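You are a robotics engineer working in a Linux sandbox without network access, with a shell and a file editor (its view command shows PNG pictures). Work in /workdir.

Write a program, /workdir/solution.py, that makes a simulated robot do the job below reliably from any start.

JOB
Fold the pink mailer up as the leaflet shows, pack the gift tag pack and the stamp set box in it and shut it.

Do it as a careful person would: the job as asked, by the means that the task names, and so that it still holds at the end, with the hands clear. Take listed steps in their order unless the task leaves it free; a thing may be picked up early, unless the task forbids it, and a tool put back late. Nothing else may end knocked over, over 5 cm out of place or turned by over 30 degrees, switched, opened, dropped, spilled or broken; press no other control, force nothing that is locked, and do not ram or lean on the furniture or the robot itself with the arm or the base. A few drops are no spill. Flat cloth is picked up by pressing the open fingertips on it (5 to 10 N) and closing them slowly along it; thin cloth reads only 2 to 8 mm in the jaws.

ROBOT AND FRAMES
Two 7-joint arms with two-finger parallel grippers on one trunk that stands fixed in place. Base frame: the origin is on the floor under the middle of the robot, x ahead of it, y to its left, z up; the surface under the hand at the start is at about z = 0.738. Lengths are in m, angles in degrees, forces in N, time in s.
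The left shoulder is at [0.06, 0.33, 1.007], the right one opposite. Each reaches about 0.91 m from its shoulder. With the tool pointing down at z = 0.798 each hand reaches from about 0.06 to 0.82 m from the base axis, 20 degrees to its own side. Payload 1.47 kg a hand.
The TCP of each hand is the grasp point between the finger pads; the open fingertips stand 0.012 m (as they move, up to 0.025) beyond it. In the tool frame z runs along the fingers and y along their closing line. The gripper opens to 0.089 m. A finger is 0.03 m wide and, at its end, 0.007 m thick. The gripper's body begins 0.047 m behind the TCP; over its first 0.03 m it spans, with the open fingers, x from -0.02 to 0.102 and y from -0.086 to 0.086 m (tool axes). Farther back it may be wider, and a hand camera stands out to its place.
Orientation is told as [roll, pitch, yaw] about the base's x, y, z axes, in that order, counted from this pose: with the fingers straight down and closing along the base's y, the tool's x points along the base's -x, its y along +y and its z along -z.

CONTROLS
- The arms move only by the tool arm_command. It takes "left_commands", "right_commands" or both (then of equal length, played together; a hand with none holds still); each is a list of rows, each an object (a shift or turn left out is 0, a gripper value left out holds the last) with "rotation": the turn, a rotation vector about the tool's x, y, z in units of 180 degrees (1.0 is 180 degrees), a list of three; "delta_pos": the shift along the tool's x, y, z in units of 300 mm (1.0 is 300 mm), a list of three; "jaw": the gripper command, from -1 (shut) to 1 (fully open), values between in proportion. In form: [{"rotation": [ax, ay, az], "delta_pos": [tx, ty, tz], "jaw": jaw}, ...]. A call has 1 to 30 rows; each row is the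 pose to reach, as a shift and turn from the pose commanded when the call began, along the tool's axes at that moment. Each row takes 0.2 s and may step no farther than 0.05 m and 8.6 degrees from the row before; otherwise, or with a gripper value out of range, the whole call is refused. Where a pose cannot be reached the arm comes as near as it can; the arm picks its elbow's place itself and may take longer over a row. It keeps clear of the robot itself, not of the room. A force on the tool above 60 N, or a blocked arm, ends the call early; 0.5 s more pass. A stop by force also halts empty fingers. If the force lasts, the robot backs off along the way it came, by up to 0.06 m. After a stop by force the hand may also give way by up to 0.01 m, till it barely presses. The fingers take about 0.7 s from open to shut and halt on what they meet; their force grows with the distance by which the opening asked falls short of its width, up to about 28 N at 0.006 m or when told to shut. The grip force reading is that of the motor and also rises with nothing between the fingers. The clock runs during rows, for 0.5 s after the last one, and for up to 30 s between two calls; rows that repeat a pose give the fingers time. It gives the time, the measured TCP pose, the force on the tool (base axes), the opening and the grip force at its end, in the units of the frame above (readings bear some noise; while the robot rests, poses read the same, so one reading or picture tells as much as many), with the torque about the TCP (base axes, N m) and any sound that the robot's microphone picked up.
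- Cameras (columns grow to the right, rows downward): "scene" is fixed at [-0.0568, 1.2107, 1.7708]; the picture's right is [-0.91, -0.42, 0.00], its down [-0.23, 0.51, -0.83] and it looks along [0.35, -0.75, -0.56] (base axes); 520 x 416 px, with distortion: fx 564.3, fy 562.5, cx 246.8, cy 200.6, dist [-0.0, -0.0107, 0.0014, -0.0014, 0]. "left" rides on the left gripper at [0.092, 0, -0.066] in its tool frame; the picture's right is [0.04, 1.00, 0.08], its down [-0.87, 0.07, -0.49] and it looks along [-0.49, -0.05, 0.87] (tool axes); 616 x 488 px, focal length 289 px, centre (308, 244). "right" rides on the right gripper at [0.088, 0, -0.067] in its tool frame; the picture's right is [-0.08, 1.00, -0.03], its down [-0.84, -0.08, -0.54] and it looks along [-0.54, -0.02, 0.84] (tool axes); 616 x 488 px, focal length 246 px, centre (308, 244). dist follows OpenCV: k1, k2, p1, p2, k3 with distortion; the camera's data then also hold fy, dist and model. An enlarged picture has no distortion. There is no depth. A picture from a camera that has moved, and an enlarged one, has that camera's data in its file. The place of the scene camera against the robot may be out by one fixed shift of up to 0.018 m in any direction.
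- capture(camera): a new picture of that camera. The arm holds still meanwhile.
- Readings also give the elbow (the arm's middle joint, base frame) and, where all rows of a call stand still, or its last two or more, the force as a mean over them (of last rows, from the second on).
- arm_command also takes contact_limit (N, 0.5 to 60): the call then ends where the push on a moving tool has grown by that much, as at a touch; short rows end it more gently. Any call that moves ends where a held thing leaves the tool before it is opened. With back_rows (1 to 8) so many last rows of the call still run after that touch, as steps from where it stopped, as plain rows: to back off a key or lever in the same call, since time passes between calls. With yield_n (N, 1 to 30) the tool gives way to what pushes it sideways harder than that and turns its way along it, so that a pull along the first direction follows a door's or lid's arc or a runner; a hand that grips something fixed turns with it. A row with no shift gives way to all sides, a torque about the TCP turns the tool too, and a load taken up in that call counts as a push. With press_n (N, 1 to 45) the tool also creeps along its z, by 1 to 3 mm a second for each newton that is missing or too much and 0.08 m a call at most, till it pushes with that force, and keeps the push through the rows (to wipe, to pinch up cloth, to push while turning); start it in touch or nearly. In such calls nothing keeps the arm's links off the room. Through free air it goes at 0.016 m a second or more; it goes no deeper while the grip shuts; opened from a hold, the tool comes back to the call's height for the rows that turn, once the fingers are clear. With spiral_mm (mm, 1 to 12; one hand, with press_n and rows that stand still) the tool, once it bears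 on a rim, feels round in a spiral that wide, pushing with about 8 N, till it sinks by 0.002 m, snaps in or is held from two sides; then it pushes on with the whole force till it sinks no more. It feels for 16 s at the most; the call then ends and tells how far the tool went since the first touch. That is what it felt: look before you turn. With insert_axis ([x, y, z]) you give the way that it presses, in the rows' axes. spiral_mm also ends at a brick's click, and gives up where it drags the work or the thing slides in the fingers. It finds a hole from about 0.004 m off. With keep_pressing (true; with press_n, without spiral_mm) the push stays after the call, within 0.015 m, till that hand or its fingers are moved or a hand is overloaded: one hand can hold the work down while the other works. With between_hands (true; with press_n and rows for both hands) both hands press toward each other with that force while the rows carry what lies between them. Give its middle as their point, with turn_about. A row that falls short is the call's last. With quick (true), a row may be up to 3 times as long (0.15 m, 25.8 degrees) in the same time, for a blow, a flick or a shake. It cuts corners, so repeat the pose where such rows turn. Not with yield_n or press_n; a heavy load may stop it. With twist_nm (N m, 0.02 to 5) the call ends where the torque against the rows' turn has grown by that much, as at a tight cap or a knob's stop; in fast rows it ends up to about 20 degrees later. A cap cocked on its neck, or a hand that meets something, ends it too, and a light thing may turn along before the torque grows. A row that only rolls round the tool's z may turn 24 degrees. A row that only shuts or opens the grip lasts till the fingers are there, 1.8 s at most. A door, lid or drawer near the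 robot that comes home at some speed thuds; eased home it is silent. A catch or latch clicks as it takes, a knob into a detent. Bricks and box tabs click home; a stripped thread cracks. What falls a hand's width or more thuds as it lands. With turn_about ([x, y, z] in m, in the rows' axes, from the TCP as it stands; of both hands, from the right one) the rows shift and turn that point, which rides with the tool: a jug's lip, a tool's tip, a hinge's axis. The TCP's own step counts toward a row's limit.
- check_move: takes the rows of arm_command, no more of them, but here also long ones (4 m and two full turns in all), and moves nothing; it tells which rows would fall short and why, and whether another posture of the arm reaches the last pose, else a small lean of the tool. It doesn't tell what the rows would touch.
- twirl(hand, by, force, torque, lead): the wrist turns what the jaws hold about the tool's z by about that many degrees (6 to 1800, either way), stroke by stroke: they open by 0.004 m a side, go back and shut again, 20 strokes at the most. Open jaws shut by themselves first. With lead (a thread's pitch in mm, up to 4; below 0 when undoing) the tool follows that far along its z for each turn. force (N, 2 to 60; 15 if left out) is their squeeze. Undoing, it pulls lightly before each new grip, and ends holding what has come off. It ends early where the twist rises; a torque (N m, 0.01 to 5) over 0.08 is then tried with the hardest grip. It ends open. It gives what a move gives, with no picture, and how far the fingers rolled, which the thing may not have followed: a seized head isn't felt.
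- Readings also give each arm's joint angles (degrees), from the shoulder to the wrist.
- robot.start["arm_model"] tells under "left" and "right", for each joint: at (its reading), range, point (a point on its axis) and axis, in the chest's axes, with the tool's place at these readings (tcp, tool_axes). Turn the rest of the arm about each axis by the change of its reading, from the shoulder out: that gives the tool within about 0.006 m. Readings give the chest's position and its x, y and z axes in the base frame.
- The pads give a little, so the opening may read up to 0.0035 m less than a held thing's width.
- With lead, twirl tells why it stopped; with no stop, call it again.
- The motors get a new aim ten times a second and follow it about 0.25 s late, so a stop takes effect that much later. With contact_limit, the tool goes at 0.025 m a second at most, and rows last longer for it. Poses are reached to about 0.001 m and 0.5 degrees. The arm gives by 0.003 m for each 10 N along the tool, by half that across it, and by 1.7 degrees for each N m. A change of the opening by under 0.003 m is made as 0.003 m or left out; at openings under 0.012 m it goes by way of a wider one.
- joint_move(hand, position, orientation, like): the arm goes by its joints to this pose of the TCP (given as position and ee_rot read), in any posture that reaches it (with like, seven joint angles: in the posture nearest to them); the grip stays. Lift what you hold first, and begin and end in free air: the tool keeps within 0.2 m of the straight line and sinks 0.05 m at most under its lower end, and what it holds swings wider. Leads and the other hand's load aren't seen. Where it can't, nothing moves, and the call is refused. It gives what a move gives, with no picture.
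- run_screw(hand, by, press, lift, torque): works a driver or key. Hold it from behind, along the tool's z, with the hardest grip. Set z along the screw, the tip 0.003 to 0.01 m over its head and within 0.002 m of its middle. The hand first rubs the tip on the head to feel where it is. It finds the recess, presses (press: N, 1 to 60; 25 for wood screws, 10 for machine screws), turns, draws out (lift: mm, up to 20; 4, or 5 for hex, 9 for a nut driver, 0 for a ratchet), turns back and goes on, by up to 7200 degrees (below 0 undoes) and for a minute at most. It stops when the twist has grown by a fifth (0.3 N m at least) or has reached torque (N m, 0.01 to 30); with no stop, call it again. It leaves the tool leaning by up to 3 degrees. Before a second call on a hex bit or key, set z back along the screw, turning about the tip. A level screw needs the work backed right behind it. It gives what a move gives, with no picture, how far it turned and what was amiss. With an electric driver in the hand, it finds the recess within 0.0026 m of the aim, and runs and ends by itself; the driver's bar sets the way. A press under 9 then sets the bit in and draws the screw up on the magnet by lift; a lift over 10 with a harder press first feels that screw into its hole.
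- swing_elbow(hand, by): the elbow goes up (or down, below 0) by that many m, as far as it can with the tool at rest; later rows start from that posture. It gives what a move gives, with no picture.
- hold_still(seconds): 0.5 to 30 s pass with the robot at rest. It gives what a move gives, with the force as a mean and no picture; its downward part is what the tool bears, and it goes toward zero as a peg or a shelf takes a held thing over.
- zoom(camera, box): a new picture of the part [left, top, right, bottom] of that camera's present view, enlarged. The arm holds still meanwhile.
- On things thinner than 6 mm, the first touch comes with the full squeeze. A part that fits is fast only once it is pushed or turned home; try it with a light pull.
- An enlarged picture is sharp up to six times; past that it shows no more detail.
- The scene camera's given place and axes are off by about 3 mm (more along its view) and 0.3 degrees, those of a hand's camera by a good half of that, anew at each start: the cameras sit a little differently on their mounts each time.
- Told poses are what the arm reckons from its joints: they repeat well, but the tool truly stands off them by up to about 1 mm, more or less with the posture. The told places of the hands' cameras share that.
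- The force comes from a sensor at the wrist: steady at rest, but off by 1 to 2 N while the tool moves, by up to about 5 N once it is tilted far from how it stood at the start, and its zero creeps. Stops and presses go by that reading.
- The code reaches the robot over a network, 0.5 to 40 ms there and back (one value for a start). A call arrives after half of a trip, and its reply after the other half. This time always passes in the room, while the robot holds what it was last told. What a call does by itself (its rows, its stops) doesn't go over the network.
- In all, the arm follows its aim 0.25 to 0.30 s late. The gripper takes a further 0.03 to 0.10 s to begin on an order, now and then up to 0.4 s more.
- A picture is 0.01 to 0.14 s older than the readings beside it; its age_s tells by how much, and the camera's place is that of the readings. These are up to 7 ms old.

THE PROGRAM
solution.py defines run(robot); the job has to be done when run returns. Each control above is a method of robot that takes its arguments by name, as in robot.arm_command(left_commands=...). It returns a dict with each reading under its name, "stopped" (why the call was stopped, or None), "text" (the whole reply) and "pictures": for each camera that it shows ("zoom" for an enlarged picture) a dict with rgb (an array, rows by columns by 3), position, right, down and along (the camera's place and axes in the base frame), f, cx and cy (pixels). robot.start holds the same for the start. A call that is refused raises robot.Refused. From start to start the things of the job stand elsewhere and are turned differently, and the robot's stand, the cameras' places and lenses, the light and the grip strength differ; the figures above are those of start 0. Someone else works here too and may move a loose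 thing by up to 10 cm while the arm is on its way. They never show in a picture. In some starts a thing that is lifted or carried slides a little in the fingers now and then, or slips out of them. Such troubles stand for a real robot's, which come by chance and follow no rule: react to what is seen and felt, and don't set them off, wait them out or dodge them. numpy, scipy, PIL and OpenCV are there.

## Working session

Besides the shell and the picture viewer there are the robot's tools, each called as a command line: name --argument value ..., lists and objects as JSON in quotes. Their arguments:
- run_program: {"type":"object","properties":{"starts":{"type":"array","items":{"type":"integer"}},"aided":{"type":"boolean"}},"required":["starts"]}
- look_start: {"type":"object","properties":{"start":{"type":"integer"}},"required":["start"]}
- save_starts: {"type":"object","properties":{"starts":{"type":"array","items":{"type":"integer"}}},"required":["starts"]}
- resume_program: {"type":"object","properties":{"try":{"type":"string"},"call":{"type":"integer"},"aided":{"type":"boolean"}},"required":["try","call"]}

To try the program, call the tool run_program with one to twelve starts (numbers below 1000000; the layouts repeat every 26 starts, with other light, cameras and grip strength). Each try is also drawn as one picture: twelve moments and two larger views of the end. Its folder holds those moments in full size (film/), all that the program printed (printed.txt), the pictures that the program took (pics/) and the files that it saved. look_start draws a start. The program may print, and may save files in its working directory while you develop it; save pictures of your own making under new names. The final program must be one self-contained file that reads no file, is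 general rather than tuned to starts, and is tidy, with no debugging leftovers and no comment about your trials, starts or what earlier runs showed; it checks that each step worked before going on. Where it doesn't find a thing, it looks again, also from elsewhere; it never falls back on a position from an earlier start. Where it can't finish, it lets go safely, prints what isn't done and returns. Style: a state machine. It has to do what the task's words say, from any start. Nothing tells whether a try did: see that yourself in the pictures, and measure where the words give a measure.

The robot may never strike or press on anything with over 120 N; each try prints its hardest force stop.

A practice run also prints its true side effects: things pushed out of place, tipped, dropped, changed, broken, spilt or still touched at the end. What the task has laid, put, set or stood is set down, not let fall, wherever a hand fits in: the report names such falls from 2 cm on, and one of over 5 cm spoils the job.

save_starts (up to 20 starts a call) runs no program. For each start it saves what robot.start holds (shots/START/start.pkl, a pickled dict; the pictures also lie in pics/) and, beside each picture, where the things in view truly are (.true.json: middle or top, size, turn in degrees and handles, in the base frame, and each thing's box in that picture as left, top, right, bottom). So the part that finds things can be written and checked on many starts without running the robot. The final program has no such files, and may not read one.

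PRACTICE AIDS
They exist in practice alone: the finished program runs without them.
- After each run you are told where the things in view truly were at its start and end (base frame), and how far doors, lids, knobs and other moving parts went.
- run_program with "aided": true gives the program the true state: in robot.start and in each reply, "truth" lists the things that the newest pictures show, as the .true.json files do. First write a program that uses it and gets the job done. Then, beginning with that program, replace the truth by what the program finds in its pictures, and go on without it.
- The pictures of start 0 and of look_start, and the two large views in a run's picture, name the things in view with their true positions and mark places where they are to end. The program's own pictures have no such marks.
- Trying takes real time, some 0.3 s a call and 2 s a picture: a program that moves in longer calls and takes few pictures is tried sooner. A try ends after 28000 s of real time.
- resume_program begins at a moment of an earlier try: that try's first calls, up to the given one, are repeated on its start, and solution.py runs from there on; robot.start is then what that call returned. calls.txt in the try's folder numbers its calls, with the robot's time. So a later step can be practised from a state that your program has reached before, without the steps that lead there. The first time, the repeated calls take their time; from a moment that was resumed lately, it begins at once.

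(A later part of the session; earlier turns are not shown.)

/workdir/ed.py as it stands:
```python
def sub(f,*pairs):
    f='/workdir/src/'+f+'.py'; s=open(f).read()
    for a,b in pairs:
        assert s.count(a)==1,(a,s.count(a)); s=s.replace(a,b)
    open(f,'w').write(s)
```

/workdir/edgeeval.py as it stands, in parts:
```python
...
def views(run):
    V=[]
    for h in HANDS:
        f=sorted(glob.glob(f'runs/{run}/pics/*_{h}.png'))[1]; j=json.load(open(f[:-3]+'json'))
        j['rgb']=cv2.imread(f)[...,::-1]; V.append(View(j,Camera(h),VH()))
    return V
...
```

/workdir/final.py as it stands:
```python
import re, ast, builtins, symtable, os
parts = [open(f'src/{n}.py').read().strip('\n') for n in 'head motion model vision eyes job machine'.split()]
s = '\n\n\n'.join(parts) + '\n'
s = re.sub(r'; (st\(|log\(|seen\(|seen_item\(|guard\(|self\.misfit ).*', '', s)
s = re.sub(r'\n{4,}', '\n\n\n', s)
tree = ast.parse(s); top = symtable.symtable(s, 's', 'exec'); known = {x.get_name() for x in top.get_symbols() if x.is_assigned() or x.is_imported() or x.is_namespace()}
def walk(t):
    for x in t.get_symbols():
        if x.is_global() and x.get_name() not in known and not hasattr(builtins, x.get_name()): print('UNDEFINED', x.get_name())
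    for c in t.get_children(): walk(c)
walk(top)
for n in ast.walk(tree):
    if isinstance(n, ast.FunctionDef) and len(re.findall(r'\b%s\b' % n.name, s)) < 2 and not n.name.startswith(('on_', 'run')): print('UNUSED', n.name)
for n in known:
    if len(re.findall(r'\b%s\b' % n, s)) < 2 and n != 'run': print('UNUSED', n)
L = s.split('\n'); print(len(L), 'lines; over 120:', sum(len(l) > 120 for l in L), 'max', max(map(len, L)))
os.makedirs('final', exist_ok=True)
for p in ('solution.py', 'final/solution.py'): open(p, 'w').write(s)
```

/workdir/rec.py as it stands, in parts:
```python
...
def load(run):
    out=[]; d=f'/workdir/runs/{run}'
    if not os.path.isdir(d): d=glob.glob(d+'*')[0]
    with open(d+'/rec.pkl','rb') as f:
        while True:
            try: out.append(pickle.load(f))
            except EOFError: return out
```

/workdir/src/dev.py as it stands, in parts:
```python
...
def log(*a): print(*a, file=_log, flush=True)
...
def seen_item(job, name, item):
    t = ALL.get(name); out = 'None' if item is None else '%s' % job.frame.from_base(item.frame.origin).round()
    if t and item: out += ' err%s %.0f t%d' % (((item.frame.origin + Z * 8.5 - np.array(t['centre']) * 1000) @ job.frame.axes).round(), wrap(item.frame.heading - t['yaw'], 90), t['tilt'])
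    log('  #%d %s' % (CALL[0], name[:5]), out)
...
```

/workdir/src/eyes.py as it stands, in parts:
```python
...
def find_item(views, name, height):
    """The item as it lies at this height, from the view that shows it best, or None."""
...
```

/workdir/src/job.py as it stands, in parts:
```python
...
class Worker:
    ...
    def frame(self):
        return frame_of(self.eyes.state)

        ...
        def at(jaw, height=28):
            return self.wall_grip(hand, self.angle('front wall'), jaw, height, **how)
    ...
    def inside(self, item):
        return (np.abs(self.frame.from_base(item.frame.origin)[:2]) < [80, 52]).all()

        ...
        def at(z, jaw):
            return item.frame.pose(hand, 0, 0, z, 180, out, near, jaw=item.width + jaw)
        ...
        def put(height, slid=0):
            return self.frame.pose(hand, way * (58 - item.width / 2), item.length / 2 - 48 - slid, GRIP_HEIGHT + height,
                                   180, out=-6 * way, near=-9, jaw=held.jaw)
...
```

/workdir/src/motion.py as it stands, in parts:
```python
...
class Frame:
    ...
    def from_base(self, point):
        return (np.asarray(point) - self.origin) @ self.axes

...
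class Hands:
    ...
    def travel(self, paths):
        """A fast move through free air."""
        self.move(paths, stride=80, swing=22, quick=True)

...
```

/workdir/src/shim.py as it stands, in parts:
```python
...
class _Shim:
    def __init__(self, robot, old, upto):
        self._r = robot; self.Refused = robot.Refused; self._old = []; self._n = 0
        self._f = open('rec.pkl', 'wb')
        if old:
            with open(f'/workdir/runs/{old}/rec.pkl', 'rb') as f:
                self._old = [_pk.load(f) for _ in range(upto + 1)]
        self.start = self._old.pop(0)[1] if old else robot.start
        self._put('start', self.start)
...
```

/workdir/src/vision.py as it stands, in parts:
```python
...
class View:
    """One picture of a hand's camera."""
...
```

run_program --starts '[82,78]' --aided true

```text
start 82: the program ran to its end; ended at 315 s after 213 calls; force stops 0; side effects: none; picture: runs/080_start82/film.png
truly, at the start (base frame, m): pink mailer middle [0.527, -0.131, 0.746], turned -134.0 degrees; gift tag pack middle [0.607, 0.136, 0.753], turned -5.0 degrees; pink mailer inside top [0.53, -0.133, 0.748], turned -134.0 degrees; stamp set box middle [0.472, -0.491, 0.753], turned -173.0 degrees; pink mailer right lid wing middle [0.579, -0.319, 0.746], turned to 0.0 degrees (shut 90.0, open 0.0); pink mailer right back ear middle [0.511, -0.267, 0.746], turned to 0.0 degrees (shut 90.0, open 0.0); pink mailer right inner wall middle [0.398, -0.264, 0.746], turned to 0.0 degrees (shut 90.0, open 0.0); pink mailer right wall top middle [0.421, -0.241, 0.746], turned to 0.0 degrees (shut 90.0, open 0.0); pink mailer right outer wall middle [0.444, -0.216, 0.746], turned to -0.0 degrees (shut 90.0, open 0.0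); pink mailer front wall middle [0.466, -0.072, 0.746], turned to 0.0 degrees (shut 90.0, open 0.0); water mister middle [0.36, -0.643, 0.857], turned -63.0 degrees; pink mailer left front ear middle [0.543, 0.005, 0.746], turned to -0.0 degrees (shut 90.0, open 0.0); pink mailer right front ear middle [0.392, -0.151, 0.746], turned to -0.0 degrees (shut 90.0, open 0.0); pink mailer lid middle [0.647, -0.247, 0.746], turned to -0.0 degrees (shut 90.0, open 0.0); pink mailer back wall middle [0.588, -0.19, 0.746], turned to -0.0 degrees (shut 90.0, open 0.0); pink mailer tuck flap middle [0.704, -0.302, 0.746], turned to -0.0 degrees (shut 90.0, open 0.0)
truly, at the end (base frame, m): pink mailer middle [0.482, -0.15, 0.746], turned 80.0 degrees; gift tag pack middle [0.487, -0.117, 0.756], turned -101.0 degrees; pink mailer inside top [0.478, -0.15, 0.748], turned 80.0 degrees; stamp set box middle [0.47, -0.182, 0.756], turned -99.0 degrees; pink mailer right lid wing middle [0.446, -0.043, 0.86], turned to 1.3 degrees (shut 90.0, open 0.0); pink mailer left lid wing middle [0.412, -0.239, 0.86], turned to 1.3 degrees (shut 90.0, open 0.0); pink mailer tuck flap middle [0.429, -0.141, 0.939], turned to 1.1 degrees (shut 90.0, open 0.0); pink mailer right wall top middle [0.497, -0.066, 0.807], turned to 90.7 degrees (shut 90.0, open 0.0); pink mailer left wall top middle [0.468, -0.234, 0.807], turned to 92.8 degrees (shut 90.0, open 0.0); pink mailer lid middle [0.428, -0.141, 0.86], turned to 0.7 degrees (shut 90.0, open 0.0); pink mailer right outer wall middle [0.497, -0.063, 0.777], turned to 89.5 degrees (shut 90.0, open 0.0); pink mailer left outer wall middle [0.467, -0.238, 0.777], turned to 89.5 degrees (shut 90.0, open 0.0); pink mailer right inner wall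 middle [0.496, -0.07, 0.777], turned to 88.6 degrees (shut 90.0, open 0.0); pink mailer right front ear middle [0.527, -0.072, 0.776], turned to 89.5 degrees (shut 90.0, open 0.0); pink mailer left inner wall middle [0.468, -0.23, 0.777], turned to 86.5 degrees (shut 90.0, open 0.0); pink mailer left front ear middle [0.498, -0.239, 0.776], turned to 89.5 degrees (shut 90.0, open 0.0)
truly, parts that move: pink mailer right lid wing turns from 90 (shut) to 0 (open) degrees: 0 at the start, 0 to 1.3 on the way, 1.3 at the end; pink mailer right back ear turns from 90 (shut) to 0 (open) degrees: 0 at the start, -29.8 to 147.4 on the way, 89.5 at the end; pink mailer right inner wall turns from 90 (shut) to 0 (open) degrees: 0 at the start, 0 to 108.2 on the way, 88.6 at the end; pink mailer right wall top turns from 90 (shut) to 0 (open) degrees: 0 at the start, -0.4 to 99.2 on the way, 90.7 at the end; pink mailer right outer wall turns from 90 (shut) to 0 (open) degrees: -0 at the start, -0 to 90.4 on the way, 89.5 at the end; pink mailer front wall turns from 90 (shut) to 0 (open) degrees: 0 at the start, 0 to 148.8 on the way, 89.2 at the end; pink mailer left front ear turns from 90 (shut) to 0 (open) degrees: -0 at the start, -35.7 to 153.5 on the way, 89.5 at the end; pink mailer right front ear turns from 90 (shut) to 0 (open) degrees: -0 at the start, -35.7 to 151.8 on the way, 89.5 at the end

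start 78: the program ran to its end; ended at 377 s after 260 calls; force stops 0; side effects: none; picture: runs/080_start78/film.png
truly, at the start (base frame, m): pink mailer middle [0.609, -0.11, 0.74], turned 74.0 degrees; gift tag pack middle [0.43, -0.35, 0.747], turned -62.0 degrees; pink mailer inside top [0.606, -0.109, 0.741], turned 74.0 degrees; stamp set box middle [0.556, 0.264, 0.747], turned -21.0 degrees; pink mailer right lid wing middle [0.475, 0.032, 0.74], turned to 0.0 degrees (shut 90.0, open 0.0); pink mailer left lid wing middle [0.421, -0.16, 0.74], turned to 0.0 degrees (shut 90.0, open 0.0); pink mailer right back ear middle [0.559, 0.017, 0.74], turned to 0.0 degrees (shut 90.0, open 0.0); pink mailer left back ear middle [0.5, -0.192, 0.74], turned to 0.0 degrees (shut 90.0, open 0.0); pink mailer tuck flap middle [0.372, -0.043, 0.74], turned to -0.0 degrees (shut 90.0, open 0.0); pink mailer lid middle [0.448, -0.064, 0.74], turned to -0.0 degrees (shut 90.0, open 0.0); pink mailer left inner wall middle [0.559, -0.289, 0.74], turned to 0.0 degrees (shut 90.0, open 0.0); pink mailer left wall top middle [0.568, -0.257, 0.74], turned to 0.0 degrees (shut 90.0, open 0.0); pink mailer right inner wall middle [0.66, 0.069, 0.74], turned to 0.0 degrees (shut 90.0, open 0.0); pink mailer right wall top middle [0.651, 0.037, 0.74], turned to 0.0 degrees (shut 90.0, open 0.0); pink mailer left outer wall middle [0.577, -0.224, 0.74], turned to -0.0 degrees (shut 90.0, open 0.0); pink mailer back wall middle [0.528, -0.087, 0.74], turned to -0.0 degrees (shut 90.0, open 0.0)
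truly, at the end (base frame, m): pink mailer middle [0.496, -0.087, 0.74], turned 80.0 degrees; gift tag pack middle [0.488, -0.119, 0.75], turned -99.0 degrees; pink mailer inside top [0.492, -0.086, 0.741], turned 80.0 degrees; stamp set box middle [0.491, -0.047, 0.75], turned -100.0 degrees; pink mailer left lid wing middle [0.427, -0.176, 0.854], turned to 1.4 degrees (shut 90.0, open 0.0); pink mailer right lid wing middle [0.46, 0.02, 0.854], turned to 1.3 degrees (shut 90.0, open 0.0); pink mailer tuck flap middle [0.444, -0.078, 0.933], turned to 1.1 degrees (shut 90.0, open 0.0); pink mailer left wall top middle [0.482, -0.171, 0.801], turned to 88.3 degrees (shut 90.0, open 0.0); pink mailer right wall top middle [0.51, -0.003, 0.801], turned to 91.1 degrees (shut 90.0, open 0.0); pink mailer lid middle [0.443, -0.077, 0.853], turned to 0.7 degrees (shut 90.0, open 0.0); pink mailer left outer wall middle [0.481, -0.174, 0.771], turned to 89.5 degrees (shut 90.0, open 0.0); pink mailer right outer wall middle [0.511, 0.001, 0.771], turned to 89.5 degrees (shut 90.0, open 0.0); pink mailer left inner wall middle [0.482, -0.167, 0.771], turned to 91.0 degrees (shut 90.0, open 0.0); pink mailer right inner wall middle [0.51, -0.006, 0.771], turned to 88.2 degrees (shut 90.0, open 0.0); pink mailer right front ear middle [0.54, -0.008, 0.769], turned to 89.5 degrees (shut 90.0, open 0.0); pink mailer left front ear middle [0.512, -0.176, 0.769], turned to 89.5 degrees (shut 90.0, open 0.0)
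truly, parts that move: pink mailer right lid wing turns from 90 (shut) to 0 (open) degrees: 0 at the start, 0 to 1.3 on the way, 1.3 at the end; pink mailer left lid wing turns from 90 (shut) to 0 (open) degrees: 0 at the start, 0 to 1.4 on the way, 1.4 at the end; pink mailer right back ear turns from 90 (shut) to 0 (open) degrees: 0 at the start, -31.3 to 148.5 on the way, 89.5 at the end; pink mailer left back ear turns from 90 (shut) to 0 (open) degrees: 0 at the start, -31.3 to 146.6 on the way, 89.5 at the end; pink mailer tuck flap turns from 90 (shut) to 0 (open) degrees: -0 at the start, -0 to 3.3 on the way, 1.1 at the end; pink mailer lid turns from 90 (shut) to 0 (open) degrees: -0 at the start, -0 to 11.2 on the way, 0.7 at the end; pink mailer left inner wall turns from 90 (shut) to 0 (open) degrees: 0 at the start, 0 to 107.6 on the way, 91 at the end; pink mailer left wall top turns from 90 (shut) to 0 (open) degrees: 0 at the start, -0.4 to 96.5 on the way, 88.3 at the end
```

```bash
cd /workdir && for s in 82 78; do tac runs/080_start$s/log.txt | sed '/pressed/q' | tac | grep -v "^ARM\| left M" | cut -c1-190; done
```

```text
#165 254s pressed 64 L:F(-4 -5 16)e(0 0 0) R:F(0 1 4)e(0 0 0) M(475 -200 746) -9 t0 liw=89 lwt=92
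#170 260s held R:F(1 0 4)e(1 -0 0) M(480 -150 747) -9 t1
  #171 see ERR(1 2 -3) -1
  #178 gift  [-303.   75.   -0.] err[ 0.  1. -2.] -0 t0
#181 271s gripped 13 L:w53.6 M(482 -150 746) -10 t0
#183 277s above L:w53.6 M(482 -150 746) -10 t0
  #184 gift  [-32.  -9.  77.] err[-0. -9. -4.] -1 t7
slid -3.1
#187 282s down 3 L:w53.6 M(482 -150 746) -10 t0
  #191 gift  [-31.   0.   3.] err[-0.  2. -2.] 0 t0
  inside True (array([-57.9, -47.2,   3. ]), array([-4.8, 48. , 20. ])) true [-30.2  -1.3  10. ] [0.054, 0.095, 0.017] frame err [ 0.6 -0.1 -3.7]
  #197 stamp [337.  46.  -0.] err[-0.  1. -2.] 0 t0
#200 298s gripped 13 R:w46.8 M(482 -150 746) -10 t0
#202 303s above R:w46.8 M(482 -150 746) -10 t0
  #203 stamp [ 35. -13.  77.] err[ 0. -7. -4.] -0 t7
slid -0.9
#206 308s down 4 R:w46.8 M(482 -150 746) -10 t0
  #210 stamp [33. -5.  3.] err[-0.  1. -2.] -0 t0
  inside True (array([  9.6, -45.7,   3. ]), array([57., 36., 20.])) true [33.6 -6.3 10. ] [0.047, 0.082, 0.018] frame err [ 0.2 -0.2 -3.7]
EXC RuntimeError('stop') ['run:1495', 'run:1445', 'on_pack:1407', 'pack:1228', 'li:1461']
real time 554
#212 316s pressed 64 L:F(-2 -6 16)e(0 0 0) R:F(1 2 -2)e(1 0 -0) M(485 -137 740) -10 t0 liw=88 lwt=92
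#217 323s held M(493 -85 741) -10 t1
  #225 gift  [294. -20.  -0.] err[ 1. -1. -1.] 0 t0
#228 334s gripped 12 R:w53.2 M(494 -86 740) -10 t0
#230 338s above L:F(1 -0 -1)e(-0 -0 -0) R:w53.2 M(494 -86 740) -10 t0
  #231 gift  [31. -9. 77.] err[ 0. -9. -3.] 2 t7
slid -2.7
#234 344s down 4 L:F(1 -0 -1)e(-0 0 -0) R:w53.2 M(495 -86 740) -10 t0
  #238 gift  [30.  1.  3.] err[-2.  0. -1.] -0 t0
  inside True (array([  3.1, -46.4,   3. ]), array([57.1, 48.7, 20. ])) true [32.7 -1.3 10. ] [0.053, 0.094, 0.017] frame err [ 0.3 -2.5 -2.5]
  #244 stamp [-356.    3.   -0.] err[-1. -0. -1.] -0 t0
#247 358s gripped 13 L:w44.0 M(495 -86 740) -10 t0
#249 363s above L:w44.0 M(495 -86 740) -10 t0
  #250 stamp [-37. -12.  77.] err[-1. -3. -2.] -0 t7
slid 2.6
#253 368s down 4 L:w44.0 M(496 -87 740) -10 t0
  #257 stamp [-39. -10.   3.] err[-2.  0. -1.] 1 t0
  inside True (array([-59.4, -48.8,   3. ]), array([-18.2,  28.7,  20. ])) true [-38.5 -11.9  10. ] [0.045, 0.077, 0.016] frame err [-2.  -1.  -2.5]
EXC RuntimeError('stop') ['run:1495', 'run:1445', 'on_pack:1407', 'pack:1228', 'li:1461']
real time 636
```

```bash
cd /workdir
python3 - <<'E'
from ed import sub
sub('vision',('''    def hide(self, points):
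''','''    def carried(self, here, there):
        """This view as if the hand, with what it holds, stood at the pose there instead of here."""
        turn = there.axes @ here.axes.T
        self.origin, self.axes = there.tcp + turn @ (self.origin - here.tcp), self.axes @ turn.T
        return self

    def hide(self, points):
'''))
sub('job',('''        carried = find_item(self.eyes.views([hand]), name, self.frame.origin[2] + 77); seen_item(self, name, carried)
        slid = (carried.frame.origin - put(77).point) @ self.frame.axes[:, 1] + 4 if carried else 0; log('slid %.1f' % slid)
''','''        carried = find_item([self.eyes.views([hand])[0].carried(put(77), held)], name, item.frame.origin[2])
        slid = item.frame.from_base(carried.frame.origin)[1] if carried else 0; log('slid %.1f' % slid, carried and 'dl %.1f' % (carried.length - item.length))
'''),('''            self.hands.travel({hand: [at(70, play)] * 4})
''','''            self.hands.travel({hand: [at(70, play)] * 4})
            if self.inside(item):
                break       # it has just been seen from above, and from here the front wall hides it
'''),("np.abs(v + 5).max() < 55","np.abs(v + 5).max() < 56.5"))
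E
cat > offl.py <<'E'
"""offl.py RUN : replay a dev run's replies through the present code, offline; the log goes to /tmp/o/log.txt"""
import sys, os, pickle, subprocess
run=sys.argv[1]; n=-1
with open(f'/workdir/runs/{run}/rec.pkl','rb') as f:
    try:
        while True: pickle.load(f); n+=1
    except EOFError: pass
src=''.join(open(f'/workdir/src/{p}.py').read() for p in 'head dev motion model vision eyes job machine shim'.split())
os.makedirs('/tmp/o',exist_ok=True); os.chdir('/tmp/o'); g={}; exec(src.replace("open('rec.pkl', 'wb')","open('/dev/null','wb')")+f"\nRESUME=('{run}',{n})",g)
class R: Refused=type('Refused',(Exception,),{})
g['run'](R())
E
for r in 080_start82 080_start78; do python3 offl.py $r >/dev/null; grep "^slid" /tmp/o/log.txt | tr '\n' ' '; echo; done
```

```text
slid -2.0 dl 3.7 slid -1.7 dl 3.1 
slid -2.0 dl 3.4 slid 1.2 dl -0.5 
```

```bash
cd /workdir && ls && python3 final.py && diff final/solution_078.py solution.py
```

```text
__pycache__
b.sh
brief.sh
cal.py
calls.py
distr.py
ed.py
edgeeval.py
ends.py
evalm.py
final
final.py
fk.py
ik.py
items.py
lg.sh
log.txt
lost.py
ls1.py
ls2.py
ls3.py
lsim.py
mk.sh
mont.py
offl.py
old
ortho.py
outline.py
pics
plan.py
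psheet.py
r.sh
rec.py
replay.py
runs
series.py
sheet.py
shots
show.py
solution.py
src
start0
vt.py
x.sh
UNDEFINED z
UNDEFINED jaw
UNDEFINED near
1408 lines; over 120: 0 max 120
391a392,397
>     def carried(self, here, there):
>         """This view as if the hand, with what it holds, stood at the pose there instead of here."""
>         turn = there.axes @ here.axes.T
>         self.origin, self.axes = there.tcp + turn @ (self.origin - here.tcp), self.axes @ turn.T
>         return self
> 
1094a1101,1102
>             if self.inside(item):
>                 break       # it has just been seen from above, and from here the front wall hides it
1144c1152
<             if np.abs(u).max() < 74 and np.abs(v + 5).max() < 55 and (self.packed or u.min() * u.max() > 0):
---
>             if np.abs(u).max() < 74 and np.abs(v + 5).max() < 56.5 and (self.packed or u.min() * u.max() > 0):
1166,1167c1174,1175
<         carried = find_item(self.eyes.views([hand]), name, self.frame.origin[2] + 77)
<         slid = (carried.frame.origin - put(77).point) @ self.frame.axes[:, 1] + 4 if carried else 0
---
>         carried = find_item([self.eyes.views([hand])[0].carried(put(77), held)], name, item.frame.origin[2])
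>         slid = item.frame.from_base(carried.frame.origin)[1] if carried else 0
```

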